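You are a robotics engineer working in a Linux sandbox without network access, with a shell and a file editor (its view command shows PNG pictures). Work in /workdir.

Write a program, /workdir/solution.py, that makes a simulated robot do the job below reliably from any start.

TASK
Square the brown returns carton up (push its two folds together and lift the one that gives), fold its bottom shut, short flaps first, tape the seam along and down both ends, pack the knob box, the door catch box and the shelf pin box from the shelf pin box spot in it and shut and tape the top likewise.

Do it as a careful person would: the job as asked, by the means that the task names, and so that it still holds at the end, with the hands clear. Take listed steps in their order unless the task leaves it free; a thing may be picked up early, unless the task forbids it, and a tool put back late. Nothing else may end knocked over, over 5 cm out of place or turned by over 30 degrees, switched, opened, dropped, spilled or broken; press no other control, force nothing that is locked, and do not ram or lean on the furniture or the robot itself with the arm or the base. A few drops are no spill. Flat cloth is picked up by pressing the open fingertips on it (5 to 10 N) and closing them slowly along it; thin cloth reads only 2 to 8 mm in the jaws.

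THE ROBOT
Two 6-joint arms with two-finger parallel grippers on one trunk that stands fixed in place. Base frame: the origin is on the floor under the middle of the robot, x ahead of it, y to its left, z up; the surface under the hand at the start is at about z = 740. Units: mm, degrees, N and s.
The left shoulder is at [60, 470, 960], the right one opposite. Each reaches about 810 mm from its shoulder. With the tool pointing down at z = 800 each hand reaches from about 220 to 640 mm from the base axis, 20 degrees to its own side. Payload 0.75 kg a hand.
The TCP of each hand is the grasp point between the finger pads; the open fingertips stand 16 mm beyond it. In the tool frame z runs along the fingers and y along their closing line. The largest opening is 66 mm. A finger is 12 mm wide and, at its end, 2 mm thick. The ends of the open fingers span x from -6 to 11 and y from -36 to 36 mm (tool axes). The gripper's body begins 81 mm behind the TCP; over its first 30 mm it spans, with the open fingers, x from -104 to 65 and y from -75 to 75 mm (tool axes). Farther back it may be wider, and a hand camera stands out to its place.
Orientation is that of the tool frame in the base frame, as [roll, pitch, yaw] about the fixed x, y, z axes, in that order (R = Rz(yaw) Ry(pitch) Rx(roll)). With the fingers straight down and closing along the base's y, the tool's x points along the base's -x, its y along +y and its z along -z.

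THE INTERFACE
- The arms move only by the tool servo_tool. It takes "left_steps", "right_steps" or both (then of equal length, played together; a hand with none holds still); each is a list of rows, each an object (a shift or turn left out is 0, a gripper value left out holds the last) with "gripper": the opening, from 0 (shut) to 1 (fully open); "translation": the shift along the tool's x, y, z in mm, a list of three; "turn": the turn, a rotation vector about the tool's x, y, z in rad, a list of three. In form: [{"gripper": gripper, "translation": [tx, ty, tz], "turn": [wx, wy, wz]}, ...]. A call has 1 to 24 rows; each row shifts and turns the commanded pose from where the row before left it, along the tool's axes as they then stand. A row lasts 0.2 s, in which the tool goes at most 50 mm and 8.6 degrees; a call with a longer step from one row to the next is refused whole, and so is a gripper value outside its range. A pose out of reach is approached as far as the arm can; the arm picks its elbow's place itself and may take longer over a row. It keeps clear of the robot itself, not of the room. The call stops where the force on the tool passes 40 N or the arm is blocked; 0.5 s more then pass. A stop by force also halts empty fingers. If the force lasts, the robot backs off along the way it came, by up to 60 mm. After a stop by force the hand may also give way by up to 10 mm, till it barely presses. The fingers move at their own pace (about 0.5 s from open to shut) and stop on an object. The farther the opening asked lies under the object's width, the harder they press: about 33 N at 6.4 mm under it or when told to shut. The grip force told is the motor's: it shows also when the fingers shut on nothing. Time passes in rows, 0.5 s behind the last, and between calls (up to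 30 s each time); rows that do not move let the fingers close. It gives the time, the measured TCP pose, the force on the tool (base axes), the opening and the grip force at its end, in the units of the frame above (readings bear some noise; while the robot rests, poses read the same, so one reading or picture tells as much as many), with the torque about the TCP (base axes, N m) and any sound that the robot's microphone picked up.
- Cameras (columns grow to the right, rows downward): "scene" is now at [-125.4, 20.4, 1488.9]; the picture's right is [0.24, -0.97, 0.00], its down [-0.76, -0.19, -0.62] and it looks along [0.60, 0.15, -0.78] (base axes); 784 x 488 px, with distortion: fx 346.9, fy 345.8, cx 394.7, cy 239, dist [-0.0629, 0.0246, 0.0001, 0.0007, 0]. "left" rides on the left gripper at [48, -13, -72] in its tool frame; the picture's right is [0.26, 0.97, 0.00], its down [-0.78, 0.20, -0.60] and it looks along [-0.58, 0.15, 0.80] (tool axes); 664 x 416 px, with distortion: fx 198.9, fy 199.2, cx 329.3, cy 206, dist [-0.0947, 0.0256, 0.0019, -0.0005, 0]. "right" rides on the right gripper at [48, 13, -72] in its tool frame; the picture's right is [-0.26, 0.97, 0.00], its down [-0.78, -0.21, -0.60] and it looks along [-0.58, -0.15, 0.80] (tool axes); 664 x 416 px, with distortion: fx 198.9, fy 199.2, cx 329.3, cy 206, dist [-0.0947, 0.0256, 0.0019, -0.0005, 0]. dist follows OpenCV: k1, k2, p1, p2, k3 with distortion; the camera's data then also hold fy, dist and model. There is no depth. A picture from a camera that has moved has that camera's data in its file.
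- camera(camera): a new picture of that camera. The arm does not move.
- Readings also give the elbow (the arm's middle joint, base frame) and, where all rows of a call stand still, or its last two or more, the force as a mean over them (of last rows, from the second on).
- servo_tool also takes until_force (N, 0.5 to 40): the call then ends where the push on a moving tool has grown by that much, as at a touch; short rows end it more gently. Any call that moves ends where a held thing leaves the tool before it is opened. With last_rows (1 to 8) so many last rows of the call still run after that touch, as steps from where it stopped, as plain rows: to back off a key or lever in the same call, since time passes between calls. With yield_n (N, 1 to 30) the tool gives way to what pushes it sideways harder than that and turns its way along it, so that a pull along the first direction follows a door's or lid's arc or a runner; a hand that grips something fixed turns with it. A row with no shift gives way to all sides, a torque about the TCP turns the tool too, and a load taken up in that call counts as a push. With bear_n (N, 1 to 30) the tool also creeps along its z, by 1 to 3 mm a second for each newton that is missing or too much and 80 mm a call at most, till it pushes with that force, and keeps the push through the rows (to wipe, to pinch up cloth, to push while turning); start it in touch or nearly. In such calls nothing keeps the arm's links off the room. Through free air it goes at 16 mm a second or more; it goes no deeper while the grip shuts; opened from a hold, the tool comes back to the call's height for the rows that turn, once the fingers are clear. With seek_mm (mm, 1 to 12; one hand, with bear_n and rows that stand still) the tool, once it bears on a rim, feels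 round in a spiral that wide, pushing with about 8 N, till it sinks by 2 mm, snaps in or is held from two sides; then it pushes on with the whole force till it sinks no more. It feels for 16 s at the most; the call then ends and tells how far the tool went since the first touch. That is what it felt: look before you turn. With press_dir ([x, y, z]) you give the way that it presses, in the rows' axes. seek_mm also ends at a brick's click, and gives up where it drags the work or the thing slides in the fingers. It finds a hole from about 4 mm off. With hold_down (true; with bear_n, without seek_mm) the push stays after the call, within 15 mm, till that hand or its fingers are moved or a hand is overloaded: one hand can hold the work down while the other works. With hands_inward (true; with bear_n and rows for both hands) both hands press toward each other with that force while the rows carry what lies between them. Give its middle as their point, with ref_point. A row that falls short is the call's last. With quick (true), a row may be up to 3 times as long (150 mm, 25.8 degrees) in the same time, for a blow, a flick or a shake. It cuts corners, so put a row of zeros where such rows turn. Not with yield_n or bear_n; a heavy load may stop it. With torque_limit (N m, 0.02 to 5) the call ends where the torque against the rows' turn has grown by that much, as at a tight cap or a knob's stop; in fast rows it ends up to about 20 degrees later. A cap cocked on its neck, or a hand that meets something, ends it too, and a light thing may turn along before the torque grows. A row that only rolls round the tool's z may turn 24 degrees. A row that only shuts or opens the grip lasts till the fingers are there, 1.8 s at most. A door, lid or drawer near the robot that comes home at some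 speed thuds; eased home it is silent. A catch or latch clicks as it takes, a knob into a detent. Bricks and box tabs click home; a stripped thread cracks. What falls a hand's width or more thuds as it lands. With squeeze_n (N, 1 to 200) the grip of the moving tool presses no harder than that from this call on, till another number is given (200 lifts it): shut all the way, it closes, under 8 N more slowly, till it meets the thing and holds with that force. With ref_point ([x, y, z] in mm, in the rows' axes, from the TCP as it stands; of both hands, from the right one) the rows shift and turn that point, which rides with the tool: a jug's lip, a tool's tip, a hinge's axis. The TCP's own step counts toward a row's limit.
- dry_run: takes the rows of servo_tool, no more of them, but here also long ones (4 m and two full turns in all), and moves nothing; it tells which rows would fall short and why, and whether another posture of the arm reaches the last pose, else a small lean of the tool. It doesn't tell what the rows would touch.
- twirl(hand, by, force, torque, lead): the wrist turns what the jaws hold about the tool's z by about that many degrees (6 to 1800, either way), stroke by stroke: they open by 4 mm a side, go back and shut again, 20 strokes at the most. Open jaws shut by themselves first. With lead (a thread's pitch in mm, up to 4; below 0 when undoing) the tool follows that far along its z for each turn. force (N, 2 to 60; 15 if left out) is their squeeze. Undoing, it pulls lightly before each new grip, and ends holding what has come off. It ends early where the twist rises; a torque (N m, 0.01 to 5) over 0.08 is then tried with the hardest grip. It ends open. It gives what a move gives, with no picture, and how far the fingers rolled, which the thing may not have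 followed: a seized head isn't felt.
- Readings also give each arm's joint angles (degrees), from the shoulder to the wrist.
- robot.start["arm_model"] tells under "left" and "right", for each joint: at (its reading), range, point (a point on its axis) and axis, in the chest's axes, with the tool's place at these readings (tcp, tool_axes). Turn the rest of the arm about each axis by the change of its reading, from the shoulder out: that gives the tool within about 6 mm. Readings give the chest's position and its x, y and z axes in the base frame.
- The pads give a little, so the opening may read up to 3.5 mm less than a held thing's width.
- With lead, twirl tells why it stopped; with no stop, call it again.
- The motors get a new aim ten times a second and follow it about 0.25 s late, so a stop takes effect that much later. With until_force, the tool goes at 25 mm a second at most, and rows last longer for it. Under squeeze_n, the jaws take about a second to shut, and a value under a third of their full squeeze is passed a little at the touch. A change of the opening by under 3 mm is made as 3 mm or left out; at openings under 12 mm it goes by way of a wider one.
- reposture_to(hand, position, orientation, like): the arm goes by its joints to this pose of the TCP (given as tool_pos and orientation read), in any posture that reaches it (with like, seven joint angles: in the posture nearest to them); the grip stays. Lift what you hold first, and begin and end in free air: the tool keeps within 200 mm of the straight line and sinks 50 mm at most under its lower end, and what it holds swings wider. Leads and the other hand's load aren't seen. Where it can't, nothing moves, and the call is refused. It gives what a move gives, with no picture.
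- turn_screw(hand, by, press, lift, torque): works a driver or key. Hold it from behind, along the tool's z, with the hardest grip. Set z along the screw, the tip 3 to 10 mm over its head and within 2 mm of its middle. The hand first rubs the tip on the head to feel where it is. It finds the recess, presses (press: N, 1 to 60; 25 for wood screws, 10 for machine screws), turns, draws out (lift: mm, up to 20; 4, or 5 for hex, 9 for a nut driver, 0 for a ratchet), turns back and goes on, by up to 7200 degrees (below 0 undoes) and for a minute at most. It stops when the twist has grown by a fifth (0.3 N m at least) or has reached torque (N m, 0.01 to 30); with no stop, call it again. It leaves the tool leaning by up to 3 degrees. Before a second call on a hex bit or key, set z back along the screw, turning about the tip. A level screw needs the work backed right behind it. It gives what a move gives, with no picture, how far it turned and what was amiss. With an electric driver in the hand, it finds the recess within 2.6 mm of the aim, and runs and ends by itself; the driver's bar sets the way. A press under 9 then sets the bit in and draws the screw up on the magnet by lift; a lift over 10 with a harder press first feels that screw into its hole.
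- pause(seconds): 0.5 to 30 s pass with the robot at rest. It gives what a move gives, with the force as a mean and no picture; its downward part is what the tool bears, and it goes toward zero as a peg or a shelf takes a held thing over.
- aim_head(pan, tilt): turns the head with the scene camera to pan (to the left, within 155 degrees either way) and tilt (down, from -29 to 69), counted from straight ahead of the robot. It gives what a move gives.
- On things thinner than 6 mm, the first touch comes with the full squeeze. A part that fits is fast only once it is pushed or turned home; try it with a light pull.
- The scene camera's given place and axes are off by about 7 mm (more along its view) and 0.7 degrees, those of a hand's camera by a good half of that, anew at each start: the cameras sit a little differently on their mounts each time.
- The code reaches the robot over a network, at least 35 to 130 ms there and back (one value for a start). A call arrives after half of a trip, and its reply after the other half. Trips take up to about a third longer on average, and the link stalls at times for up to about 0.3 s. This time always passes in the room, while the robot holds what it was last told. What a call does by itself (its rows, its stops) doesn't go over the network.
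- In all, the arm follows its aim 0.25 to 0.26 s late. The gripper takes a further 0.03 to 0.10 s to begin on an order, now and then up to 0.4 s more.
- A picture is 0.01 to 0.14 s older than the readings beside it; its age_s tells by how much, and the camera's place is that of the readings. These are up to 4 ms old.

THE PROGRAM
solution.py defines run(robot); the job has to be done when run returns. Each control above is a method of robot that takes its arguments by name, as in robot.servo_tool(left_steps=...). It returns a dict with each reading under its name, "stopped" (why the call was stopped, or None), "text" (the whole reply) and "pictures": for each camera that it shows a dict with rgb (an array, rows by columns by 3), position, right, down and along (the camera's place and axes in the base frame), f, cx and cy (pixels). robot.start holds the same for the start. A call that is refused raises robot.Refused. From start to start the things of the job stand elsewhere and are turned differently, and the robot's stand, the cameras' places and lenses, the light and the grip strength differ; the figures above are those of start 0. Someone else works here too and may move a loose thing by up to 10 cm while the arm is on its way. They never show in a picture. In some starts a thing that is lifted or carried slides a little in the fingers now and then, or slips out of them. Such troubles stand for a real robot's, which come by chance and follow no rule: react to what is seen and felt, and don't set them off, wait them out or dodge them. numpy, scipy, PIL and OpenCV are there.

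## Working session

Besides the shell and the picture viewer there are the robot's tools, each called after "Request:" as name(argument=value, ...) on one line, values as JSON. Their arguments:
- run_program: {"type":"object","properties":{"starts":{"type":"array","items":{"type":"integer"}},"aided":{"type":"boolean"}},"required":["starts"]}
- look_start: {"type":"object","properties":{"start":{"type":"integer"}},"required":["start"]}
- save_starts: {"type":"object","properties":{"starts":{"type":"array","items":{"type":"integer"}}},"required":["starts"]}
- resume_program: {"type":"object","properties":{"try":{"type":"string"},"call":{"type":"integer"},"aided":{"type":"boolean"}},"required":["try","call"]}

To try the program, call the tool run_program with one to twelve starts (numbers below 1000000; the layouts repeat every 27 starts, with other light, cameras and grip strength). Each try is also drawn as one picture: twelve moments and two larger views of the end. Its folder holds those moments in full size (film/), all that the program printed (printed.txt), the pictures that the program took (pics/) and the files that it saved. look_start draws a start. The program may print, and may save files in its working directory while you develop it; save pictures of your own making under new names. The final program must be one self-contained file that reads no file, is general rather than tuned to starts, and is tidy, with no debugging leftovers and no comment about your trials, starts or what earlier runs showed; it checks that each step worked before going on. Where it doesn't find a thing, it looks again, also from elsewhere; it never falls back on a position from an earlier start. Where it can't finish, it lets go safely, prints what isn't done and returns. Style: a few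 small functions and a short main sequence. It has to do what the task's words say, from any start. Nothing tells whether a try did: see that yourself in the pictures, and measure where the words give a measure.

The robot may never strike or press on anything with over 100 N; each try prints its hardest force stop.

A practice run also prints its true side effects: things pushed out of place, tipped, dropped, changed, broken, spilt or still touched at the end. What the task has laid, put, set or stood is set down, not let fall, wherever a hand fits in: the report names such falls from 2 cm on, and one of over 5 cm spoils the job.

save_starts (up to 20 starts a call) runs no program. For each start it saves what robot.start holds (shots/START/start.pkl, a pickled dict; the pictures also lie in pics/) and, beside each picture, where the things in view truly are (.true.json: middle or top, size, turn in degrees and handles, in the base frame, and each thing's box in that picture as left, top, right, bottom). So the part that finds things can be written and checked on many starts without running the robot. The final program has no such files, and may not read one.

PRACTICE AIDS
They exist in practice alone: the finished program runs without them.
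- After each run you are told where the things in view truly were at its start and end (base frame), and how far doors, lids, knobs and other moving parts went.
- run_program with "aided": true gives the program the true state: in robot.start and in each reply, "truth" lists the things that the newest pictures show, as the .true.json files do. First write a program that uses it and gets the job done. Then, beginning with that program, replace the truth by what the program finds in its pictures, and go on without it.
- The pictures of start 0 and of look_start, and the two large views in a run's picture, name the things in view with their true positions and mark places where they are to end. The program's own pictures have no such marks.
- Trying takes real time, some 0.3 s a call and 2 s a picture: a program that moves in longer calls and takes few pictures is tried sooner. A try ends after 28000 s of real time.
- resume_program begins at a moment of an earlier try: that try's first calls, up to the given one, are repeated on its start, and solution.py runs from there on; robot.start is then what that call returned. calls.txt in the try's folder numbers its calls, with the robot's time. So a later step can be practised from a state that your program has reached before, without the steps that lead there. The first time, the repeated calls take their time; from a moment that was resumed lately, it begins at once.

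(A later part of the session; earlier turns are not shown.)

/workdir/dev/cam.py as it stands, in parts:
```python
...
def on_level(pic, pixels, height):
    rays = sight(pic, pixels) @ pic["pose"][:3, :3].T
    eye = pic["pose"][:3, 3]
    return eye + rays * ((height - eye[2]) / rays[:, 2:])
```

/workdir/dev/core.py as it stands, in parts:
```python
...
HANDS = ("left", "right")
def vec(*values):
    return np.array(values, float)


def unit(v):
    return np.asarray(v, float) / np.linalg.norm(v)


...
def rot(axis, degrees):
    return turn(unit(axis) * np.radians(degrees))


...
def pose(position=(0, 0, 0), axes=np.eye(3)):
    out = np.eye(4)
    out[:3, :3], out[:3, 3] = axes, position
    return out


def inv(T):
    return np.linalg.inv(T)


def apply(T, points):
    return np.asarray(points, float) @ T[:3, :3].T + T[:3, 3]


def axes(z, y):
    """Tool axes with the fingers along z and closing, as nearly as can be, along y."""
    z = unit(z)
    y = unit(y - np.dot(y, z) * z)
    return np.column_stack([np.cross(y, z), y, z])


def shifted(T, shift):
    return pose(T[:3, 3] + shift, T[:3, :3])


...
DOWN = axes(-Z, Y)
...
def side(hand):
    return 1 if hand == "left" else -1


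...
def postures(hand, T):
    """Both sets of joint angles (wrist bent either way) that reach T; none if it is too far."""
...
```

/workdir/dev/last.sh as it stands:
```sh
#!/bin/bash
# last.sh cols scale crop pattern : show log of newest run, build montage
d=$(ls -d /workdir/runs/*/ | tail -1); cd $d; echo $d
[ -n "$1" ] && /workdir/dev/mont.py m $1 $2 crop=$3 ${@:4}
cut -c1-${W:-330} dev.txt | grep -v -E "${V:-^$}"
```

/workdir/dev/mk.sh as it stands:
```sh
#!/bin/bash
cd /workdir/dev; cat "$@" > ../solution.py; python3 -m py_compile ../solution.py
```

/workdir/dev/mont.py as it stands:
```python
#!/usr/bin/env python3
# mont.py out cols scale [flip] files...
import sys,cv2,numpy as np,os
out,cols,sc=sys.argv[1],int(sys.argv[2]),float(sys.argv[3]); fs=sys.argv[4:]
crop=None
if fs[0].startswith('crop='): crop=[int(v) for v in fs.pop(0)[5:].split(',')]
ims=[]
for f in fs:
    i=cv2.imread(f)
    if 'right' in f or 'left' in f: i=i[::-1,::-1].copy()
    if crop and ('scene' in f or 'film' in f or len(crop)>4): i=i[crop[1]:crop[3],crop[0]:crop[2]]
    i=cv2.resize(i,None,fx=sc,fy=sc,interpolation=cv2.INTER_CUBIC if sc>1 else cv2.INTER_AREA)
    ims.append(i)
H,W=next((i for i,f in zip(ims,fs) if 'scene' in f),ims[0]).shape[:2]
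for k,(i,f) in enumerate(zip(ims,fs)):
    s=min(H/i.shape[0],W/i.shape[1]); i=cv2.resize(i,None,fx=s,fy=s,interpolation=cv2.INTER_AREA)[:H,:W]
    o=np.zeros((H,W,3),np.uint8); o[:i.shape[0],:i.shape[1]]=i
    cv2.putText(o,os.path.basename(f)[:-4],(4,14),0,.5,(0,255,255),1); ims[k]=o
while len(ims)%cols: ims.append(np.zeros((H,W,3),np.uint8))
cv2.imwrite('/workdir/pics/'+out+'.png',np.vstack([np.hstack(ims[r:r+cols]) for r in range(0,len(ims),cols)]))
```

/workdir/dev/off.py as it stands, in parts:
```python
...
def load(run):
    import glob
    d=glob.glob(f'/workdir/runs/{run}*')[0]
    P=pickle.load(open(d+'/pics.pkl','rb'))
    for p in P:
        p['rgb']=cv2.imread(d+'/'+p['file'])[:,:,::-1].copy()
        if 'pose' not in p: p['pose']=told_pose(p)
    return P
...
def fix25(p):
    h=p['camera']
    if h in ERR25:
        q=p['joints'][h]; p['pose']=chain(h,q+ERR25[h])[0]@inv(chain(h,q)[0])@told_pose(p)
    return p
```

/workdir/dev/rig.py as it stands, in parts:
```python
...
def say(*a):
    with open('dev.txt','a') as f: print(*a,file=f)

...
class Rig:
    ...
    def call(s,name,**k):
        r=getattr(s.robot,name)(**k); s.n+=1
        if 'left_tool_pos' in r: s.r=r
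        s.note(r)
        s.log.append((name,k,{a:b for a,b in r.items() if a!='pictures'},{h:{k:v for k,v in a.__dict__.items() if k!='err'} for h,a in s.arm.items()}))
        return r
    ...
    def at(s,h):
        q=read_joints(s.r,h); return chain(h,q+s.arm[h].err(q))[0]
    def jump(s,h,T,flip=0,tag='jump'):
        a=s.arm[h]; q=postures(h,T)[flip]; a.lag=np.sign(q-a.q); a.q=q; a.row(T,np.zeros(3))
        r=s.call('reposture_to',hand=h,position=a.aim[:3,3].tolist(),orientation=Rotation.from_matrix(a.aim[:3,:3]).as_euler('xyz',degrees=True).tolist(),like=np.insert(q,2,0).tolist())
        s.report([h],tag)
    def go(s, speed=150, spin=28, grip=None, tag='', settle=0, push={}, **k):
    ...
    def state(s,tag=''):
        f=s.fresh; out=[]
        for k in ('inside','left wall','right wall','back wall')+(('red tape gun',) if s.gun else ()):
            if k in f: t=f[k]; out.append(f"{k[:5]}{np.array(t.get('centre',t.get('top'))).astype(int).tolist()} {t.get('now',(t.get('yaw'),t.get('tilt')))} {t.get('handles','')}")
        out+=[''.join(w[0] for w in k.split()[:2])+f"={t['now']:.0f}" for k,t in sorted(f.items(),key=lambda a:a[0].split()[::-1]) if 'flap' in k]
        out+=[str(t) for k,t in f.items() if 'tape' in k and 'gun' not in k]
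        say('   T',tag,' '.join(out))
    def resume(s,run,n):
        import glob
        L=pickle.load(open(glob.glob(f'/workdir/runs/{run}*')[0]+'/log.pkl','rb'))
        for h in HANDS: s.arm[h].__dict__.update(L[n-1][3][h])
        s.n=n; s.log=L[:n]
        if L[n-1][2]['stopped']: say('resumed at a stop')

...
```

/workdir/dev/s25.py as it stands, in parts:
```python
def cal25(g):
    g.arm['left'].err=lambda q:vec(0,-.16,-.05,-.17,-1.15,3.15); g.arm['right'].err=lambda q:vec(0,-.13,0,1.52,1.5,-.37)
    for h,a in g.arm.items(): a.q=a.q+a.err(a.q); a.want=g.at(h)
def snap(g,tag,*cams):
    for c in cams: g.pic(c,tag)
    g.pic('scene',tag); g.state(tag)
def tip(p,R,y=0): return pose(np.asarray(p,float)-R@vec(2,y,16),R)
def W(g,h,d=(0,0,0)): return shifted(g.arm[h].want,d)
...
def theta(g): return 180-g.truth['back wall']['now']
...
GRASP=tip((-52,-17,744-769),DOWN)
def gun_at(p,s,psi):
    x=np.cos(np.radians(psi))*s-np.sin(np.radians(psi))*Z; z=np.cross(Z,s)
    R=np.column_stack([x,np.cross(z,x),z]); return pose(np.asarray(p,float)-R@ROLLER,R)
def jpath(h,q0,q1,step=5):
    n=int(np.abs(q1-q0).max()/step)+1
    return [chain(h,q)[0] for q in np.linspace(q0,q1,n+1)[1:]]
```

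```bash
cd /workdir/dev; sed -i 's/^GRASP=.*/GRASP=tip((-45,-17,-7),DOWN)/' s25.py; cat >> s25.py <<'E'
def take_gun(g):
    t=g.truth['red tape gun']; G=pose(t['centre'],rot(Z,t['yaw']))@pose((1,2.5,0)); T=G@GRASP
    g.go(right=[shifted(T,70*Z),T],speed=80,grip=1)
    g.go(right=T,grip=0,settle=4,squeeze_n=200)
    P=G@pose((141,-62,-29))
    g.go(right=[P@pose(axes=rot(X,a))@inv(P)@T for a in range(5,56,5)],spin=20,push={'right':2.5*Z},tag='rolled'); inhand(g)
    g.go(right=W(g,'right',(0,0,200)),speed=100); inhand(g)
def inhand(g):
    t=g.truth['red tape gun']; T=GRASP@inv(g.at('right')); say('   inhand',apply(T,t['centre']),apply(T,t['handles'][0])-(-93.5,-17,0))
E
cat > e11.py <<'E'
def main(g):
    cal25(g); g.resume('020',47); g.gun=1; snap(g,'s')
    g.call('aim_head',pan=-20,tilt=48)
    take_gun(g)
    T=lambda x,y,z,psi=100: gun_at((x,y,z),-X,psi)@GRASP
    g.go(right=jpath('right',g.arm['right'].q,postures('right',T(520,-290,820))[0]),tag='swing'); inhand(g)
    L=tip((385,30,753),rot(Z,-90)@DOWN)
    g.jump('left',shifted(L,50*Z)); g.go(left=L,grip=1,speed=50); g.go(left=L,push={'left':-8*Z},settle=2)
    for y,z in ((-290,752),(-60,766)):
        g.go(right=[T(500,y,820),T(500,y,z+8)],speed=80,tag='near'); snap(g,'b')
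        g.go(right=T(500,y,z),speed=10,push={'right':vec(0,0,-3)},tag='press'); snap(g,'c','left'); inhand(g)
        for x in (480,450,400,350):
            g.go(right=T(x,y,z),speed=30,tag='roll'); snap(g,f'd{x}','left'); inhand(g)
        g.go(right=T(330,y,z+40),speed=30,push={'right':2.5*Z},tag='lift'); snap(g,'e','left','right'); inhand(g)
E
./mk.sh core.py rig.py s25.py e11.py; ./dry.py 020 47 v
```

```text
#50  r p[ 375 -569  770] q[-17  22 124  -2  34 -27]
#51  r p[ 375 -569  770] q[-17  22 124  -2  34 -27]
#52 rolled r p[ 390 -622  796] q[-41  48  87  30  92 -63]
#53  r p[ 390 -622 1010] q[-41  26  80  34 115 -47]
#54 swing r p[ 521 -297 1000] q[-3 34 92 87 91 46]
#55 jump l p[384  26 812] q[ 54  50  60   0  72 -40]
#56  l p[380  31 756] q[ 54  54  62   0  66 -40]
#57  l p[376  37 743] q[ 54  55  62   0  66 -40]
#58 near r p[ 499 -298  940] q[-4 39 98 86 91 35]
#60 press r p[ 498 -298  925] q[-4 40 98 85 91 34]
#63 roll r p[ 478 -299  940] q[ -4  36 104  85  91  31]
#66 roll r p[ 448 -300  940] q[ -4  32 111  85  91  27]
#69 roll r p[ 398 -300  940] q[ -5  27 123  84  90  20]
#72 roll r p[ 348 -300  940] q[ -6  22 134  83  90  14]
#75 lift r p[ 327 -300  984] q[ -6  12 138  83  92  20]
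#79 near r p[498 -68 954] q[ 25  43  85 104  70  40]
#81 press r p[496 -69 934] q[ 25  45  86 104  70  39]
#84 roll r p[476 -69 955] q[ 26  40  91 106  70  36]
#87 roll r p[446 -69 955] q[ 27  36  99 108  70  32]
#90 roll r p[396 -69 955] q[ 31  31 110 113  70  25]
#93 roll r p[346 -70 955] q[ 35  26 121 118  70  19]
#96 lift r p[ 328  -70 1002] q[ 37  17 124 119  66  23]
dry ok
```

```bash
cd /workdir/dev; sed -i 's/(385,30,753)/(385,130,753)/' e11.py; ./mk.sh core.py rig.py s25.py e11.py; ./dry.py 020 47
```

```text
dry ok
```

Request:
resume_program(try="020_start25", call=47, aided=true)

```text
start 25: the program ran to its end; ended at 127 s after 52 calls; force stops 0; side effects: returns left is still touched; returns gun is still touched; picture: runs/024_start25/film.png
truly, at the start (base frame, mm): knob box middle [308.0, 162.0, 759.0], turned 34.0 degrees; brown returns carton inside top [365.0, -105.0, 828.0], turned -90.0 degrees; door catch box middle [406.0, 102.0, 755.0], turned 98.0 degrees; shelf pin box middle [520.0, 120.0, 757.0], turned -81.0 degrees; brown returns carton back wall middle [410.0, -275.0, 752.0], turned to 178.0 degrees (shut 90.0, open 0.0); brown returns carton back bottom flap middle [316.0, -275.0, 752.0], turned to 0.0 degrees (shut 90.0, open 0.0); brown returns carton back top flap middle [504.0, -275.0, 752.0], turned to 0.0 degrees (shut 90.0, open 0.0); brown returns carton left wall middle [410.0, -70.0, 749.0], turned to 2.0 degrees (shut 90.0, open 0.0); brown returns carton front bottom flap middle [316.0, -105.0, 742.0], turned to 0.0 degrees (shut 90.0, open 0.0); brown returns carton front top flap middle [504.0, -105.0, 742.0], turned to 0.0 degrees (shut 90.0, open 0.0); brown returns carton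 left bottom flap middle [320.0, -70.0, 749.0], turned to 0.0 degrees (shut 90.0, open 0.0); brown returns carton left top flap middle [500.0, -70.0, 749.0], turned to 0.0 degrees (shut 90.0, open 0.0); red tape gun middle [420.0, -550.0, 769.0], turned 10.0 degrees; carton leaflet middle [780.0, -190.0, 873.0], turned -90.0 degrees
truly, at the end (base frame, mm): knob box middle [282.0, 351.0, 759.0], turned -91.0 degrees; brown returns carton inside top [342.0, 95.0, 828.0], turned -91.0 degrees; door catch box middle [379.0, 355.0, 755.0], turned 90.0 degrees; shelf pin box middle [474.0, 357.0, 757.0], turned -90.0 degrees; brown returns carton left wall middle [387.0, 130.0, 749.0], turned to 2.0 degrees (shut 90.0, open 0.0); red tape gun middle [361.0, -68.0, 949.0], turned -9.0 degrees; brown returns carton left bottom flap middle [298.0, 131.0, 749.0], turned to 0.0 degrees (shut 90.0, open 0.0); brown returns carton front bottom flap middle [293.0, 96.0, 742.0], turned to 0.0 degrees (shut 90.0, open 0.0); brown returns carton left top flap middle [477.0, 129.0, 749.0], turned to 0.0 degrees (shut 90.0, open 0.0); brown returns carton back wall middle [385.0, -75.0, 752.0], turned to 178.0 degrees (shut 90.0, open 0.0); brown returns carton back bottom flap middle [291.0, -74.0, 752.0], turned to 0.0 degrees (shut 90.0, open 0.0); brown returns carton back top flap middle [479.0, -76.0, 751.0], turned to 0.4 degrees (shut 90.0, open 0.0)
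truly, parts that move: brown returns carton back wall turns from 90 (shut) to 0 (open) degrees: 178 at the start, 178 to 178 on the way, 178 at the end; brown returns carton back bottom flap turns from 90 (shut) to 0 (open) degrees: 0 at the start, 0 to 0 on the way, 0 at the end; brown returns carton back top flap turns from 90 (shut) to 0 (open) degrees: 0 at the start, 0 to 0.5 on the way, 0.4 at the end; brown returns carton left wall turns from 90 (shut) to 0 (open) degrees: 2 at the start, 2 to 2 on the way, 2 at the end; brown returns carton front bottom flap turns from 90 (shut) to 0 (open) degrees: 0 at the start, 0 to 0 on the way, 0 at the end; brown returns carton front top flap turns from 90 (shut) to 0 (open) degrees: 0 at the start, 0 to 0 on the way, 0 at the end; brown returns carton left bottom flap turns from 90 (shut) to 0 (open) degrees: 0 at the start, 0 to 0 on the way, 0 at the end; brown returns carton left top flap turns from 90 (shut) to 0 (open) degrees: 0 at the start, 0 to 0 on the way, 0 at the end
```

```bash
cd /workdir/dev; W=250 ./last.sh 3 1 190,110,590,370 'p*d450_scene*' 'p*d350_scene*' 'p*_e_scene*'| sed 's/insid.*red t//; s/ [a-z][bt]=[-0-9]*//g'
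```

```text
/workdir/runs/024_start25/
   T s [420, -550, 769] (10.0, 0) [[331.0, -583.0, 769.0]]
#50 t76.9  r p[ 380 -571  776] e[-1.1  1.  -2.1] a[-0.3  0.5 -0.1] F[2 0 3] g65.5 q[-17  21 124  -2  34 -26]
#51 t78.8  r p[ 380 -570  775] e[-1.3  1.6 -3. ] a[0.  0.4 0.2] F[ 1 -1  8] g21.8 q[-17  21 124  -2  34 -27]
#52 t83.8 rolled r p[ 388 -622  796] e[-1.5 -0.6 -2.2] a[-0.4  0.8 -0.2] F[-8  7 -1] g21.8 q[-41  47  87  29  92 -62]
   inhand [-0.3 -3.2  7.1] [-0.4 -2.6  5.5]
#53 t86.4  r p[ 390 -623  993] e[ 0.2 -1.4 -5.4] a[-0.2  1.2 -0.5] F[  0   0 -10] g21.8 q[-41  28  80  33 114 -47]
   inhand [ 0.8 -2.9  7.4] [ 0.9 -3.2  5.9]
#54 t91.3 swing r p[ 520 -299 1002] e[-0.8 -0.2 -5.1] a[-0.5  0.9  0. ] F[-2  0 -1] g21.8 q[-4 34 92 86 91 46]
   inhand [-0.8  6.9  9.5] [-1.1  7.5  8.2]
#55 t93.0 jump l p[385 126 820] e[ 0.3 -1.7  0.6] a[-0.1 -0.2 -0.1] F[-7  8  2] g0.0 q[ 47  34  88   0  59 -47]
#56 t94.6  l p[383 127 769] e[-1.7 -0.8 -0.3] a[ 0.1  0.1 -0.6] F[ 1 -2  3] g65.5 q[ 47  40  89   0  53 -47]
#57 t95.8  l p[383 127 768] e[-1.5 -0.6 -1.1] a[ 0.2 -0.  -0.7] F[-2  1 13] g65.5 q[ 47  40  89   0  53 -47]
#58 t97.5 near r p[ 499 -298  944] e[-1.6  1.1 -2.7] a[-0.2  0.8  0.1] F[1 1 0] g21.8 q[-4 38 98 86 91 35]
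   T b [528, -298, 906] (-5.0, 89) [[497.0, -297.0, 996.0]]
#60 t99.0 press r p[ 499 -299  937] e[-1.2  0.3 -1.9] a[ 0.1  1.2 -0.2] F[-4  0  9] g21.8 q[-4 39 98 86 91 35]
   T c [528, -298, 899] (-3.0, 90) [[498.0, -297.0, 989.0]]
   inhand [-1.1  5.5  8.3] [-1.1  6.6  7.2]
#63 t100.5 roll r p[ 481 -300  937] e[ 0.3 -0.6 -1.5] a[ 0.2 -0.  -0.3] F[10  0 -1] g21.8 q[ -4  37 103  86  91  31]
   T d480 [511, -299, 900] (-3.0, 90) [[478.0, -298.0, 989.0]]
   inhand [-0.9  6.2  8.3] [-0.8  6.2  7.2]
#66 t102.2 roll r p[ 451 -300  937] e[ 0.1 -1.2 -1.5] a[ 0.1 -0.2 -0.5] F[ 8  0 -1] g21.8 q[ -4  33 111  85  91  26]
   T d450 [480, -300, 900] (-3.0, 90) [[447.0, -299.0, 989.0]]
   inhand [-0.9  5.2  8.6] [-0.9  5.6  7.7]
#69 t104.7 roll r p[ 400 -299  937] e[-0.6 -0.4 -1.6] a[-0.1  0.2 -0.1] F[ 8 -1 -4] g21.8 q[ -5  28 123  84  91  20]
   T d400 [430, -299, 900] (-4.0, 89) [[397.0, -297.0, 989.0]]
   inhand [-1.1  6.2  8.5] [-1.   5.9  6.7]
#72 t107.2 roll r p[ 350 -300  937] e[-0.8 -1.1 -1.5] a[-0.1  0.1 -0.3] F[ 7 -1 -5] g21.8 q[ -6  23 134  83  91  14]
   T d350 [380, -299, 900] (-5.0, 89) [[347.0, -298.0, 989.0]]
   inhand [-1.   6.3  7.6] [-0.8  6.1  7. ]
#75 t109.5 lift r p[ 329 -300  976] e[-1.4 -0.6 -2.8] a[-0.2  0.9  0.2] F[  7   0 -12] g21.8 q[ -6  13 138  83  91  20]
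   T e [359, -298, 939] (-5.0, 89) [[327.0, -297.0, 1028.0]]
   inhand [-1.6  6.6  7.3] [-1.   6.1  6.6]
#79 t114.7 near r p[499 -69 954] e[-1.5  0.1 -6.6] a[-0.5  1.1  0.3] F[-6 -4  0] g21.8 q[ 25  43  85 104  69  41]
   T b [530, -69, 917] (-7.0, 89) [[499.0, -67.0, 1006.0]]
#81 t116.1 press r p[499 -68 950] e[-1.5  0.7 -2.6] a[0.2 0.7 0.1] F[1 0 6] g21.8 q[ 25  44  85 105  70  40]
   T c [531, -69, 912] (-3.0, 90) [[499.0, -68.0, 1002.0]]
   inhand [-0.1  8.3  9.9] [-0.5  8.3  8.6]
#84 t117.6 roll r p[480 -69 951] e[-0.4  0.1 -2. ] a[0.3 0.2 0.1] F[10  4 -2] g21.8 q[ 26  41  91 106  70  36]
   T d480 [512, -69, 913] (-3.0, 90) [[479.0, -68.0, 1002.0]]
   inhand [-0.2  7.9  9.3] [0.  7.6 7.9]
#87 t119.3 roll r p[450 -70 951] e[-0.3 -0.8 -2.4] a[ 0.   0.4 -0. ] F[10  5 -3] g21.8 q[ 27  37  98 109  70  32]
   T d450 [482, -70, 913] (-4.0, 89) [[450.0, -69.0, 1003.0]]
   inhand [-0.7  8.1  9.3] [-1.2  8.6  8.2]
#90 t121.8 roll r p[400 -69 951] e[-0.7 -0.  -2. ] a[ 0.   0.2 -0.2] F[ 8  4 -4] g21.8 q[ 31  32 110 114  70  25]
   T d400 [431, -68, 913] (-4.0, 89) [[399.0, -67.0, 1003.0]]
   inhand [-0.3  7.2  7.9] [-1.  8.  7.]
#93 t124.3 roll r p[350 -69 951] e[-0.3  0.4 -2.4] a[ 0.3  0.3 -0.3] F[ 7  4 -4] g21.8 q[ 35  27 120 119  70  19]
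   T d350 [382, -68, 913] (-3.0, 90) [[350.0, -67.0, 1003.0]]
   inhand [-0.7  8.   8.5] [-1.3  8.6  7.2]
#96 t126.6 lift r p[330 -69 987] e[-0.3  0.2 -6.4] a[-0.6  1.  -0.3] F[  8   4 -11] g21.8 q[ 37  19 124 119  66  23]
   T e [361, -68, 949] (-9.0, 89) [[331.0, -66.0, 1039.0]]
   inhand [-1.1  7.5  7.6] [-1.2  8.9  6.8]
```

View /workdir/pics/m.png

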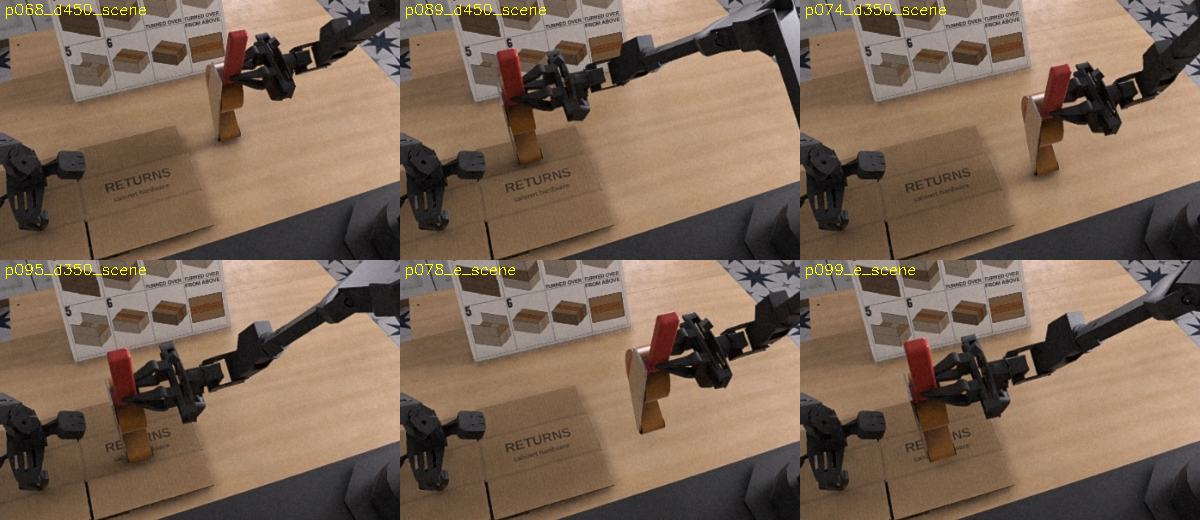

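```bash
cd /workdir/dev; cat >> s25.py <<'E'
def wallpose(h,p,n,y,tilt):
    """fingertips at p, pointing along n tilted down about the fingertip line y"""
    R=axes(n,y); return tip(p,R@rot(Y,tilt))
E
cat > e12.py <<'E'
def main(g):
    cal25(g); g.resume('015',53); snap(g,'s')
    def arc(th,t=20,rad=8,tan=0,out=0):
        c,s=np.cos(np.radians(th)),np.sin(np.radians(th))
        return dict(right=tip((385.5,By-(170+out)*c,744+(170+out)*s),rot(X,t)@DOWN,2),push={'right':rad*vec(0,c,-s)+tan*vec(0,s,c)})
    By=-119
    g.go(**arc(90,tan=1),tag='rad')
    g.go(left=[W(g,'left',(0,25,20)),W(g,'left',(0,200,130))],push={'left':vec(0,0,0)}); snap(g,'one')
    for th,rad in ((100,7),(110,5),(120,3),(130,2),(140,1.5),(145,1.5)):
        g.go(**arc(th,rad=rad,tan=1),speed=40,tag=f'{th}'); g.state()
    g.call('pause',seconds=10); snap(g,'top')
    P=np.array(g.truth['back wall']['pivot']); th=theta(g); By=P[1]+170*np.cos(np.radians(th))
    for t in np.arange(th,80,-10):
        g.go(**arc(t,rad=0,out=0 if t>115 else 6),speed=40,tag='back'); say(t,theta(g))
    g.go(**arc(70,rad=0,out=40)); snap(g,'rest'); g.call('pause',seconds=20); snap(g,'rest2')
E
./mk.sh core.py rig.py s25.py e12.py; ./dry.py 015 53
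```

```text
dry ok
```

Request:
resume_program(try="015_start25", call=53, aided=true)

```text
start 25: the program ran to its end; ended at 126 s after 22 calls; force stops 0; side effects: none; picture: runs/025_start25/film.png
truly, at the start (base frame, mm): knob box middle [308.0, 162.0, 759.0], turned 34.0 degrees; brown returns carton inside top [365.0, -105.0, 828.0], turned -90.0 degrees; door catch box middle [406.0, 102.0, 755.0], turned 98.0 degrees; shelf pin box middle [520.0, 120.0, 757.0], turned -81.0 degrees; brown returns carton back wall middle [410.0, -275.0, 752.0], turned to 178.0 degrees (shut 90.0, open 0.0); brown returns carton back bottom flap middle [316.0, -275.0, 752.0], turned to 0.0 degrees (shut 90.0, open 0.0); brown returns carton back top flap middle [504.0, -275.0, 752.0], turned to 0.0 degrees (shut 90.0, open 0.0); brown returns carton left wall middle [410.0, -70.0, 749.0], turned to 2.0 degrees (shut 90.0, open 0.0); brown returns carton front bottom flap middle [316.0, -105.0, 742.0], turned to 0.0 degrees (shut 90.0, open 0.0); brown returns carton front top flap middle [504.0, -105.0, 742.0], turned to 0.0 degrees (shut 90.0, open 0.0); brown returns carton left bottom flap middle [320.0, -70.0, 749.0], turned to 0.0 degrees (shut 90.0, open 0.0); brown returns carton left top flap middle [500.0, -70.0, 749.0], turned to 0.0 degrees (shut 90.0, open 0.0); red tape gun middle [420.0, -550.0, 769.0], turned 10.0 degrees; carton leaflet middle [780.0, -190.0, 873.0], turned -90.0 degrees
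truly, at the end (base frame, mm): brown returns carton middle [387.0, 10.0, 742.0], turned -91.0 degrees; knob box middle [282.0, 351.0, 759.0], turned -91.0 degrees; brown returns carton inside top [342.0, 10.0, 828.0], turned -91.0 degrees; door catch box middle [379.0, 355.0, 755.0], turned 90.0 degrees; shelf pin box middle [474.0, 357.0, 757.0], turned -90.0 degrees; brown returns carton right wall middle [385.0, -106.0, 829.0], turned to 93.7 degrees (shut 90.0, open 0.0); brown returns carton right top flap middle [475.0, -108.0, 828.0], turned to 0.0 degrees (shut 90.0, open 0.0); brown returns carton right bottom flap middle [295.0, -105.0, 828.0], turned to 0.0 degrees (shut 90.0, open 0.0); brown returns carton left wall middle [388.0, 137.0, 828.0], turned to 93.7 degrees (shut 90.0, open 0.0); brown returns carton back wall middle [387.0, 21.0, 915.0], turned to 86.3 degrees (shut 90.0, open 0.0); brown returns carton back top flap middle [481.0, 20.0, 915.0], turned to 0.0 degrees (shut 90.0, open 0.0); brown returns carton left top flap middle [478.0, 136.0, 828.0], turned to 0.0 degrees (shut 90.0, open 0.0); brown returns carton left bottom flap middle [298.0, 138.0, 828.0], turned to 0.0 degrees (shut 90.0, open 0.0); brown returns carton back bottom flap middle [293.0, 22.0, 915.0], turned to 0.0 degrees (shut 90.0, open 0.0); brown returns carton front bottom flap middle [293.0, 11.0, 742.0], turned to 0.0 degrees (shut 90.0, open 0.0); carton leaflet middle [780.0, -190.0, 873.0], turned -90.0 degrees
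truly, parts that move: brown returns carton back wall turns from 90 (shut) to 0 (open) degrees: 178 at the start, 45 to 178 on the way, 86.3 at the end; brown returns carton back bottom flap turns from 90 (shut) to 0 (open) degrees: 0 at the start, 0 to 0 on the way, 0 at the end; brown returns carton back top flap turns from 90 (shut) to 0 (open) degrees: 0 at the start, 0 to 0 on the way, 0 at the end; brown returns carton left wall turns from 90 (shut) to 0 (open) degrees: 2 at the start, 2 to 135 on the way, 93.7 at the end; brown returns carton front bottom flap turns from 90 (shut) to 0 (open) degrees: 0 at the start, 0 to 0 on the way, 0 at the end; brown returns carton front top flap turns from 90 (shut) to 0 (open) degrees: 0 at the start, 0 to 0 on the way, 0 at the end; brown returns carton left bottom flap turns from 90 (shut) to 0 (open) degrees: 0 at the start, 0 to 0 on the way, 0 at the end; brown returns carton left top flap turns from 90 (shut) to 0 (open) degrees: 0 at the start, 0 to 0 on the way, 0 at the end
```

```bash
cd /workdir/dev; W=150 V='back r' ./last.sh 3 1 190,110,590,370 'p*top*' 'p*rest*' | sed 's/ [a-z][bt]=[-0-9]*//g'
```

```text
/workdir/runs/025_start25/
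   T s left [385, 125, 831] 90.2  right[386, -119, 829] 90.2  back [385, 3, 916] 89.8 
#55 t75.6 rad r p[ 387 -124  929] e[-0.   2.8  1.1] a[ 0.3  0.2 -0.3] F[-8 -6  9] g0.0 q[40 18 93 17 55 32]
#56 t78.0  l p[392 337 884] e[ 2.1 -1.1 -0.1] a[ 0.1 -0.   0.3] F[-1  0 -5] g0.0 q[ -1  12 124  55  61 -40]
   T one left [385, 123, 829] 88.7  right[386, -121, 829] 88.7  back [385, -1, 915] 91.3 
#58 t79.5 100 r p[387 -94 927] e[-0.2  2.4  1.4] a[ 0.2  0.1 -0.1] F[-7 -6  9] g0.0 q[43 22 88 16 56 36]
   T  left [385, 138, 827] 98.7  right[386, -106, 828] 98.7  back [385, 29, 913] 81.3 
#59 t80.8 110 r p[387 -64 921] e[-0.5  4.1  2.8] a[ 0.4  0.1 -0.1] F[-7 -6  6] g0.0 q[46 26 83 15 56 39]
   T  left [384, 153, 823] 109.2  right[386, -91, 825] 109.2  back [385, 59, 906] 70.8 
#60 t82.2 120 r p[388 -39 909] e[0.  2.8 3.7] a[ 0.3 -0.1  0.1] F[-6 -4  6] g0.0 q[48 30 78 14 56 41]
   T  left [384, 165, 817] 118.7  right[386, -78, 819] 118.7  back [385, 85, 894] 61.3 
#61 t83.5 130 r p[389 -13 893] e[1.  4.1 4.9] a[ 0.8 -0.4  0.2] F[-7 -6  5] g0.0 q[50 35 73 14 55 43]
   T  left [384, 178, 808] 129.1  right[386, -65, 811] 129.1  back [385, 110, 877] 50.9 
#62 t84.9 140 r p[395   5 881] e[ 7.2  1.2 13.9] a[ 1.1 -1.  -0.3] F[ -5 -11  13] g0.0 q[51 39 68 13 55 45]
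   T  insid[341, 8, 828] (-90.0, None)  left [386, 189, 802] 135.0  right[385, -54, 805] 135.0  back [386, 128, 865] 45.0  lt
#63 t85.8 145 r p[397  16 881] e[ 9.6  3.  25.2] a[ 2.  -1.5 -0.5] F[ -7 -13  18] g0.0 q[51 41 66 13 55 45]
   T  insid[343, 19, 828] (-90.0, None)  left [389, 200, 802] 135.0  right[387, -42, 805] 135.0  back [389, 139, 865] 45.0  l
   T top insid[343, 20, 828] (-90.0, None)  left [389, 201, 802] 135.0  right[388, -41, 805] 135.0  back [389, 140, 865] 45.0 
135.0 135.0
125.0 127.8
115.0 117.8
105.0 107.4
95.0 97.1
85.0 93.8
#72 t105.6  r p[ 388 -180  953] e[ 0.6 -0.4 -2.3] a[ 0.2 -0.   0.2] F[9 7 0] g0.0 q[34 11 99 18 58 26]
   T rest insid[342, 10, 828] (-91.0, None)  left [388, 137, 828] 93.7  right[385, -106, 829] 93.7  back [387, 21, 915] 86.3 
   T rest2 insid[342, 10, 828] (-91.0, None)  left [388, 137, 828] 93.7  right[385, -106, 829] 93.7  back [387, 21, 915] 86.3 
```

```bash
cd /workdir/dev; cat > an7.py <<'E'
exec(open('off.py').read())
P=[fix25(p) for p in load('020')]
a=next(p for p in P if 'v4' in p['file']); s=next(p for p in P if 'up2_scene' in p['file'])
cv2.imwrite('/workdir/pics/m.png',cv2.resize(a['rgb'][::-1,::-1,::-1][0:130,130:390],None,fx=4,fy=4,interpolation=cv2.INTER_CUBIC))
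e=[(795-784,1463-976),(1285-784,1238-976)]
E
python3 an7.py
```

```text
(no output)
```

View /workdir/pics/m.png

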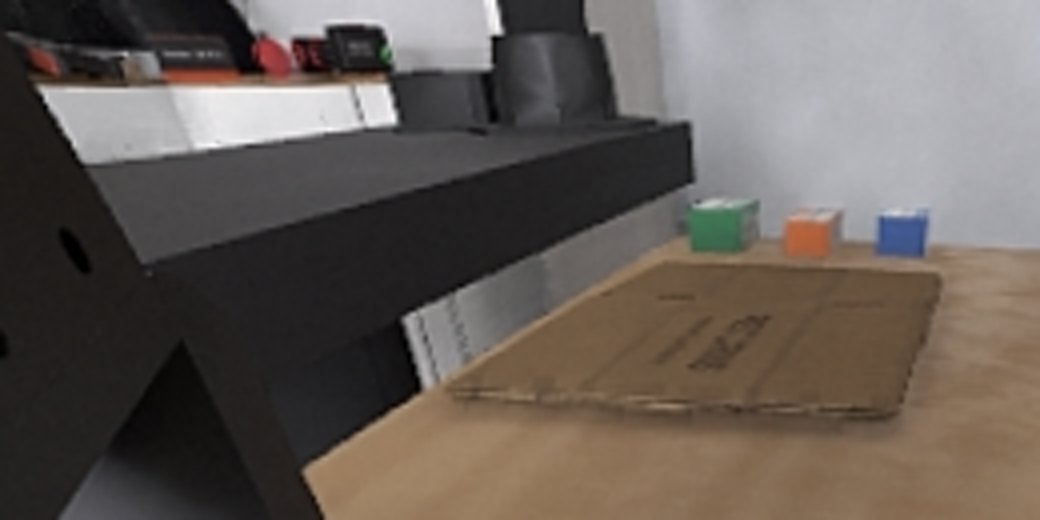

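View /workdir/runs/020_start25/pics/027_scene.png

```text
The path /workdir/runs/020_start25/pics/027_scene.png does not exist. Please provide a valid path.
```

```bash
cd /workdir/dev; cat >> an7.py <<'E'
for z in (820,833,845,880):
    print(z,on_level(a,[(663-130-690/4,415-122/4),(663-130-160/4,415-265/4)],z).tolist(), on_level(s,[(183,487),(508,261),(600,198)],z).round().tolist())
E
python3 an7.py | sed 's/\.[0-9]*//g'
```

```text
820 [[187, 534, 820], [139, -249, 820]] [[152, 97, 820], [127, -585, 820], [110, -906, 820]]
833 [[247, 337, 833], [207, -316, 833]] [[146, 94, 833], [122, -575, 833], [105, -890, 833]]
845 [[303, 155, 845], [271, -377, 845]] [[141, 91, 845], [117, -565, 845], [101, -875, 845]]
880 [[466, -375, 880], [455, -556, 880]] [[126, 84, 880], [103, -538, 880], [88, -831, 880]]
```

```bash
cd /workdir/dev; cat >> s25.py <<'E'
def carton(g):
    """frame: x toward the left wall, z toward the top flaps, origin mid-walls"""
    t=g.truth; c=lambda k:np.array(t[k]['centre'])
    l,r=c('left wall'),c('right wall')
    w=np.array(t['left wall']['axis']); w=w*np.sign(w@(np.array(t['left top flap']['pivot'])-l))
    u=unit(l-r); w=unit(w-(w@u)*u)
    if abs(w[2])>.98: w=Z*np.sign(w[2]); u=unit(u*(1,1,0))
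    return pose((l+r)/2,np.column_stack([u,np.cross(w,u),w]))
def clamp(C,out=0,f=0,w=0):
    u,v,ww=C[:3,:3].T; d={}
    for h in HANDS:
        s=side(h); R=axes(-s*u,-s*v)
        d[h]=tip(apply(C,(s*(124+out),0,w)),R@rot(Y,20*max(ww[2],0)*np.sign(-R[:,0]@ww)))
    return dict(d,push={h:-side(h)*f*u for h in HANDS})
def paths(L): return {h:[d[h] for d in L] for h in HANDS if h in L[0]}
def flaptip(h,H,out,a,r,lean,off=3):
    """H hinge, out: outward horizontal, a: fold angle"""
    c,s=np.cos(np.radians(a)),np.sin(np.radians(a)); y=np.cross(Z,out)
    return tip(H+r*(c*Z-s*out)+off*(c*out+s*Z),axes(-Z,y)@rot(Y,lean))
E
cat > e13.py <<'E'
def main(g):
    cal25(g); g.resume('025',75); snap(g,'s')
    C=pose(carton(g)[:3,3],np.column_stack([Y,Z,X])); say(C)
    c=clamp(C,40)
    for h in HANDS: g.jump(h,shifted(c[h],100*Z))
    g.go(**c,grip=1); g.go(**clamp(C,0),speed=40); g.go(**clamp(C,0,5),settle=2); snap(g,'clamp')
    at=lambda z,a,x=C[0,3]: pose((x,0,z),rot(Y,a)@C[:3,:3])
    g.go(**paths([clamp(at(z,a)) for z,a in ((880,5),(915,30),(915,60),(895,90),(877,90))]),speed=80,tag='turned'); snap(g,'turned')
    g.go(**clamp(at(877,90),25),speed=40); snap(g,'free')
    C=carton(g); H={h:np.array(g.truth[h+' bottom flap']['pivot']) for h in HANDS}
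    F=lambda a,r,lean,off=3:{h:flaptip(h,H[h],side(h)*C[:3,0],a,r,lean,off) for h in HANDS}
    g.go(**F(0,65,60,35),grip=0); snap(g,'pre')
    g.go(**paths([F(0,65,60,8),F(20,60,50),F(40,55,35),F(60,50,20)]),speed=50); snap(g,'f60')
    for a,r in ((80,45),(100,42),(120,40),(135,40),(150,40)):
        g.go(**F(a,r,8),speed=30); snap(g,f'f{a}')
    g.call('pause',seconds=12)
    g.go(**paths([F(120,40,8),F(90,40,8),F(90,40,8,130)]),speed=60); snap(g,'rel')
E
./mk.sh core.py rig.py s25.py e13.py; ./dry.py 025 75 v
```

```text
#77 jump l p[390 194 925] q[ 13  30 123 102  86 -66]
#78 jump r p[ 387 -167  921] q[ 18  31 122 104  80 -62]
#79  l p[388 194 824] q[ 13  49 117 103  88 -79]
#79  r p[ 390 -166  824] q[ 18  49 116 106  84 -75]
#80  l p[389 154 821] q[ 19  49 115 109  85 -77]
#80  r p[ 388 -123  821] q[ 24  50 112 112  81 -72]
#81  l p[386 151 822] q[ 20  49 115 109  85 -77]
#81  r p[ 385 -119  822] q[ 25  50 112 112  81 -72]
#83 l p[383 135 871] e[-3.1 -5.2 -4.2] a[-0.2  0.1 -0.8] F[ 2  0 -2] g0.0 q[ 23  41 117 111  83  17]
#83 r p[ 385 -136  871] e[-1.3  3.5 -4.2] a[0.2 0.1 0.4] F[ 5  4 -2] g0.0 q[ 22  41 117 109  81  21]
#85  l p[385 167 882] q[ 18  38 120 107  85  17]
#85  r p[ 385 -167  882] q[ 18  38 120 105  83  20]
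#87  l p[339 188 902] q[ 21  12 131  86  55  41]
#87  r p[ 335 -156  903] q[ 27  13 130  90  48  45]
#89  l p[340 102 864] q[ 47  21 103  20  46 120]
#89  r p[337 -70 863] q[ 50  25  97  16  44 130]
#91  l p[340  98 848] q[ 51  27  94   6  55 134]
#91  r p[337 -66 848] q[ 54  31  87   4  55 142]
#93  l p[337 104 829] q[ 51  28  96   7  52 133]
#93  r p[335 -72 827] q[ 53  32  89   4  52 141]
#95  l p[338 111 816] q[ 50  29  98   7  50 132]
#95  r p[336 -79 815] q[ 53  33  91   5  50 140]
#97  l p[338 116 807] q[ 49  29  99   8  48 131]
#97  r p[336 -85 806] q[ 52  33  93   5  48 140]
#99  l p[339 124 802] q[ 49  29 101   8  46 130]
#99  r p[337 -91 806] q[ 52  32  95   5  46 139]
#102  l p[340 101 985] q[ 51  17  83   5  74 136]
#102  r p[338 -69 985] q[ 53  21  76   3  74 144]
dry ok
```

Request:
resume_program(try="025_start25", call=75, aided=true)

```text
start 25: the program ran to its end; ended at 170 s after 28 calls; force stops 1, the hardest at 40 N; side effects: none; picture: runs/026_start25/film.png
truly, at the start (base frame, mm): knob box middle [308.0, 162.0, 759.0], turned 34.0 degrees; brown returns carton inside top [365.0, -105.0, 828.0], turned -90.0 degrees; door catch box middle [406.0, 102.0, 755.0], turned 98.0 degrees; shelf pin box middle [520.0, 120.0, 757.0], turned -81.0 degrees; brown returns carton back wall middle [410.0, -275.0, 752.0], turned to 178.0 degrees (shut 90.0, open 0.0); brown returns carton back bottom flap middle [316.0, -275.0, 752.0], turned to 0.0 degrees (shut 90.0, open 0.0); brown returns carton back top flap middle [504.0, -275.0, 752.0], turned to 0.0 degrees (shut 90.0, open 0.0); brown returns carton left wall middle [410.0, -70.0, 749.0], turned to 2.0 degrees (shut 90.0, open 0.0); brown returns carton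 front bottom flap middle [316.0, -105.0, 742.0], turned to 0.0 degrees (shut 90.0, open 0.0); brown returns carton front top flap middle [504.0, -105.0, 742.0], turned to 0.0 degrees (shut 90.0, open 0.0); brown returns carton left bottom flap middle [320.0, -70.0, 749.0], turned to 0.0 degrees (shut 90.0, open 0.0); brown returns carton left top flap middle [500.0, -70.0, 749.0], turned to 0.0 degrees (shut 90.0, open 0.0); red tape gun middle [420.0, -550.0, 769.0], turned 10.0 degrees; carton leaflet middle [780.0, -190.0, 873.0], turned -90.0 degrees
truly, at the end (base frame, mm): brown returns carton middle [435.0, 147.0, 742.0], turned -91.0 degrees; knob box middle [282.0, 351.0, 759.0], turned -91.0 degrees; brown returns carton inside top [391.0, 148.0, 828.0], turned -91.0 degrees; door catch box middle [379.0, 355.0, 755.0], turned 90.0 degrees; shelf pin box middle [474.0, 357.0, 757.0], turned -90.0 degrees; brown returns carton back wall middle [433.0, -8.0, 816.0], turned to 155.5 degrees (shut 90.0, open 0.0); brown returns carton back bottom flap middle [339.0, -6.0, 817.0], turned to -0.4 degrees (shut 90.0, open 0.0); brown returns carton right bottom flap middle [342.0, -49.0, 778.0], turned to 0.8 degrees (shut 90.0, open 0.0); brown returns carton left bottom flap middle [346.0, 192.0, 780.0], turned to 0.8 degrees (shut 90.0, open 0.0); brown returns carton back top flap middle [527.0, -9.0, 816.0], turned to 0.1 degrees (shut 90.0, open 0.0); brown returns carton left wall middle [436.0, 190.0, 781.0], turned to 24.5 degrees (shut 90.0, open 0.0); brown returns carton front bottom flap middle [342.0, 148.0, 742.0], turned to 0.4 degrees (shut 90.0, open 0.0); brown returns carton left top flap middle [526.0, 189.0, 781.0], turned to -0.1 degrees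 (shut 90.0, open 0.0); carton leaflet middle [780.0, -190.0, 873.0], turned -90.0 degrees
truly, parts that move: brown returns carton back wall turns from 90 (shut) to 0 (open) degrees: 178 at the start, 45 to 178 on the way, 155.5 at the end; brown returns carton back bottom flap turns from 90 (shut) to 0 (open) degrees: 0 at the start, -6.9 to 0 on the way, -0.4 at the end; brown returns carton back top flap turns from 90 (shut) to 0 (open) degrees: 0 at the start, 0 to 0.1 on the way, 0.1 at the end; brown returns carton left wall turns from 90 (shut) to 0 (open) degrees: 2 at the start, 2 to 135 on the way, 24.5 at the end; brown returns carton front bottom flap turns from 90 (shut) to 0 (open) degrees: 0 at the start, -0.9 to 0.4 on the way, 0.4 at the end; brown returns carton front top flap turns from 90 (shut) to 0 (open) degrees: 0 at the start, 0 to 0.7 on the way, 0.7 at the end; brown returns carton left bottom flap turns from 90 (shut) to 0 (open) degrees: 0 at the start, 0 to 1.2 on the way, 0.8 at the end; brown returns carton left top flap turns from 90 (shut) to 0 (open) degrees: 0 at the start, -0.1 to 0 on the way, -0.1 at the end
```

```bash
cd /workdir/dev; W=200 ./last.sh 3 1 190,80,590,370 'p*clamp*' 'p*turned*' 'p*pre*' 'p*f60*' 'p*f120*' 'p*rel*' | sed 's/insid.*None)//'
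```

```text
/workdir/runs/026_start25/
   T s   left [388, 137, 828] 93.7  right[385, -106, 829] 93.7  back [387, 21, 915] 86.3  bb=0 fb=0 lb=0 rb=0 bt=0 lt=0 rt=0
[[  0.    0.    1.  386.5]
 [  1.    0.    0.   15.5]
 [  0.    1.    0.  828.5]
 [  0.    0.    0.    1. ]]
#77 t128.1 jump l p[390 195 929] e[ 1.3 -0.9  0.1] a[-0.1 -0.2 -0.2] F[-3  1  4] g0.0 q[ 13  29 123 102  85 -66]
#78 t130.5 jump r p[ 388 -165  927] e[-0.7 -0.5 -1.7] a[-0.2  0.3  0. ] F[2 1 4] g0.0 q[ 18  30 122 104  80 -62]
#79 t132.0  l p[388 195 828] e[-0.5 -0.5 -0.8] a[-0.1 -0.  -0.2] F[-5  2  5] g65.5 q[ 13  48 118 102  88 -79]
#79 t132.0  r p[ 390 -165  828] e[ 1.3 -0.9 -0.9] a[ 0.1 -0.3 -0.3] F[-5 -2  6] g65.8 q[ 18  48 116 106  84 -75]
#80 t133.5  l p[389 156 827] e[ 0.1  0.1 -1.5] a[0.1 0.2 0.3] F[-6  2  6] g65.5 q[ 19  48 116 109  86 -78]
#80 t133.5  r p[ 388 -124  827] e[-0.5  0.1 -1.6] a[-0.  -0.1 -0.1] F[-5 -3  6] g65.8 q[ 24  49 113 112  81 -73]
#81 t134.7  l p[388 153 826] e[-0.6 -2.  -2.1] a[ 0.1  0.3 -0. ] F[-5  7  6] g65.5 q[ 20  49 115 109  86 -77]
#81 t134.7  r p[ 388 -122  827] e[-0.8  2.1 -1.9] a[-0.  0. -0.] F[-5 -8  6] g65.8 q[ 24  49 113 112  81 -73]
   T clamp   left [387, 135, 829] 90.0  right[385, -108, 829] 90.0  back [386, 13, 915] 90.0  bb=0 fb=0 lb=0 rb=0 bt=0 lt=0 rt=0
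#83 t140.0 turned l p[386 137 879] e[-0.1 -2.9  4.1] a[-0.7 -0.9 -0. ] F[-6  4  7] g65.5 q[ 22  40 118 111  83  17]
#83 t140.0 turned r p[ 386 -139  878] e[-0.   1.   2.8] a[ 0.4 -0.   0. ] F[-6 -5  6] g65.8 q[ 22  40 118 109  81  21]
   T turned left [424, 121, 829] 87.2  right[426, -122, 829] 87.2  back [425, -4, 915] 92.8  bb=0 fb=0 lb=0 rb=3 bt=0 lt=0 rt=0
#85 t141.4  l p[386 166 875] e[-0.9  0.7 -0.5] a[-0.2  0.3 -0.1] F[ 6 -3 -8] g65.5 q[ 18  40 120 107  85  17]
#85 t141.4  r p[ 385 -167  873] e[-1.1 -1.5 -2.3] a[ 0.   0.5 -0.1] F[ 6  3 -8] g65.8 q[ 18  40 120 105  82  20]
   T free left [424, 122, 829] 87.3  right[425, -122, 829] 87.3  back [425, -4, 915] 92.7  bb=0 fb=0 lb=0 rb=1 bt=0 lt=0 rt=0
#87 t143.2  l p[377 170 901] e[-0.2 -0.9  0.5] a[-0.3  0.   0.3] F[-1  1 -7] g0.0 q[ 22  17 123  85  55  45]
#87 t143.2  r p[ 381 -171  900] e[1.4 0.8 0.7] a[ 0.3 -0.1 -0.3] F[ 0  0 -6] g0.0 q[ 21  18 122  83  53  48]
   T pre left [424, 122, 829] 87.3  right[425, -122, 829] 87.3  back [425, -4, 915] 92.7  bb=0 fb=0 lb=0 rb=1 bt=0 lt=0 rt=0
#89 t146.3  l p[386 106 858] e[  9.1  19.6 -12.7] a[2.2 0.7 1.2] F[-8 25 -4] g0.0 q[ 43  27  94  18  50 121]
#89 t146.3  r p[392 -97 877] e[12.8 -9.6  7.5] a[ 0.1 -0.9 -0.3] F[ -7 -23   8] g0.0 q[ 43  26  92  17  48 122]
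   T f60 left [439, 169, 794] 4.5  right[457, -39, 913] 4.5  back [454, -3, 903] 175.5  bb=-5 fb=-1 lb=1 rb=5 bt=0 lt=0 rt=0
#91 t147.9  l p[398 112 850] e[20.9 30.9 -5.1] a[2.6 0.3 2.4] F[ 4 -3  1] g0.0 q[ 45  32  84   4  61 132]
#91 t147.9  r p[ 406 -112  860] e[ 27.3 -29.3   5.9] a[-0.7 -1.2  1.2] F[1 0 0] g0.0 q[ 44  31  84   4  58 131]
    !! 91 stopped in row 3 (right hand): the force on the tool passed its limit at 40 N (the readings are from after the {}
   T f80   left [450, 182, 789] 2.0  right[470, -31, 899] 2.0  back [467, 4, 888] 178.0  bb=-4 fb=-1 lb=1 rb=4 bt=0 ft=0 lt=0 rt=0
#93 t150.1  l p[397 117 838] e[19.6 33.2 -2.7] a[ 2.8 -0.1  2.3] F[ 5 28 16] g0.0 q[ 45  33  86   4  58 132]
#93 t150.1  r p[ 402 -116  837] e[ 23.5 -31.6  -2. ] a[-2.1 -0.6  0.7] F[  0 -37  10] g0.0 q[ 44  33  86   3  56 131]
   T f100   left [449, 188, 783] 2.0  right[467, -32, 880] 2.0  back [464, 3, 871] 178.0  bb=-6 fb=-1 lb=1 rb=6 bt=0 ft=0 lt=0 rt=0
#95 t151.4  l p[396 116 831] e[19.  27.3  3.8] a[ 2.  -0.8  1.4] F[ 2 26 20] g0.0 q[ 45  33  88   4  56 131]
#95 t151.4  r p[ 399 -121  819] e[ 19.9 -31.   -6.9] a[-2.6 -0.2  0.3] F[  3 -31   7] g0.0 q[ 44  34  88   3  53 132]
   T f120   left [449, 189, 780] 2.0  right[465, -35, 866] 2.0  back [462, 0, 859] 178.0  bb=-6 fb=-1 lb=1 rb=6 bt=0 ft=0 lt=0 rt=0
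#97 t152.4  l p[394 115 826] e[17.4 19.9  7.2] a[ 0.9 -1.2  1.1] F[ 4 17 25] g0.0 q[ 45  33  89   5  54 130]
#97 t152.4  r p[ 395 -126  806] e[ 16.3 -30.4 -11. ] a[-2.9  0.3 -0.1] F[  3 -28   3] g0.0 q[ 44  35  89   3  51 132]
   T f135   left [448, 188, 777] 2.0  right[463, -39, 856] 2.0  back [460, -3, 850] 178.0  bb=-6 fb=-1 lb=1 rb=6 bt=0 ft=0 lt=0 rt=0
#99 t153.4  l p[393 115 822] e[15.5 12.4 10.5] a[-0.2 -1.6  0.7] F[ 8 10 19] g0.0 q[ 45  32  91   6  51 129]
#99 t153.4  r p[ 391 -127  799] e[ 11.7 -23.4 -11.5] a[-2.   0.6 -0.9] F[  6 -16  -3] g0.0 q[ 44  35  91   4  49 132]
   T f150   left [448, 188, 775] 2.0  right[459, -41, 849] 2.0  back [458, -5, 844] 178.0  bb=-7 fb=-1 lb=1 rb=7 bt=0 ft=0 lt=0 rt=0
#102 t169.7  l p[376  86 972] e[-1.   0.5 -2.5] a[ 0.   0.1 -0. ] F[ 1  1 -5] g0.0 q[ 48  25  73   6  78 134]
#102 t169.7  r p[379 -85 972] e[-0.2  1.1 -2. ] a[-0.3  0.1 -0.2] F[ 0  1 -5] g0.0 q[ 48  25  72   4  76 138]
   T rel   left [436, 190, 781] 24.6  right[432, -51, 777] 24.6  back [433, -8, 816] 155.4  bb=-0 fb=0 lb=1 rb=1 bt=0 lt=-0 rt=-0
```

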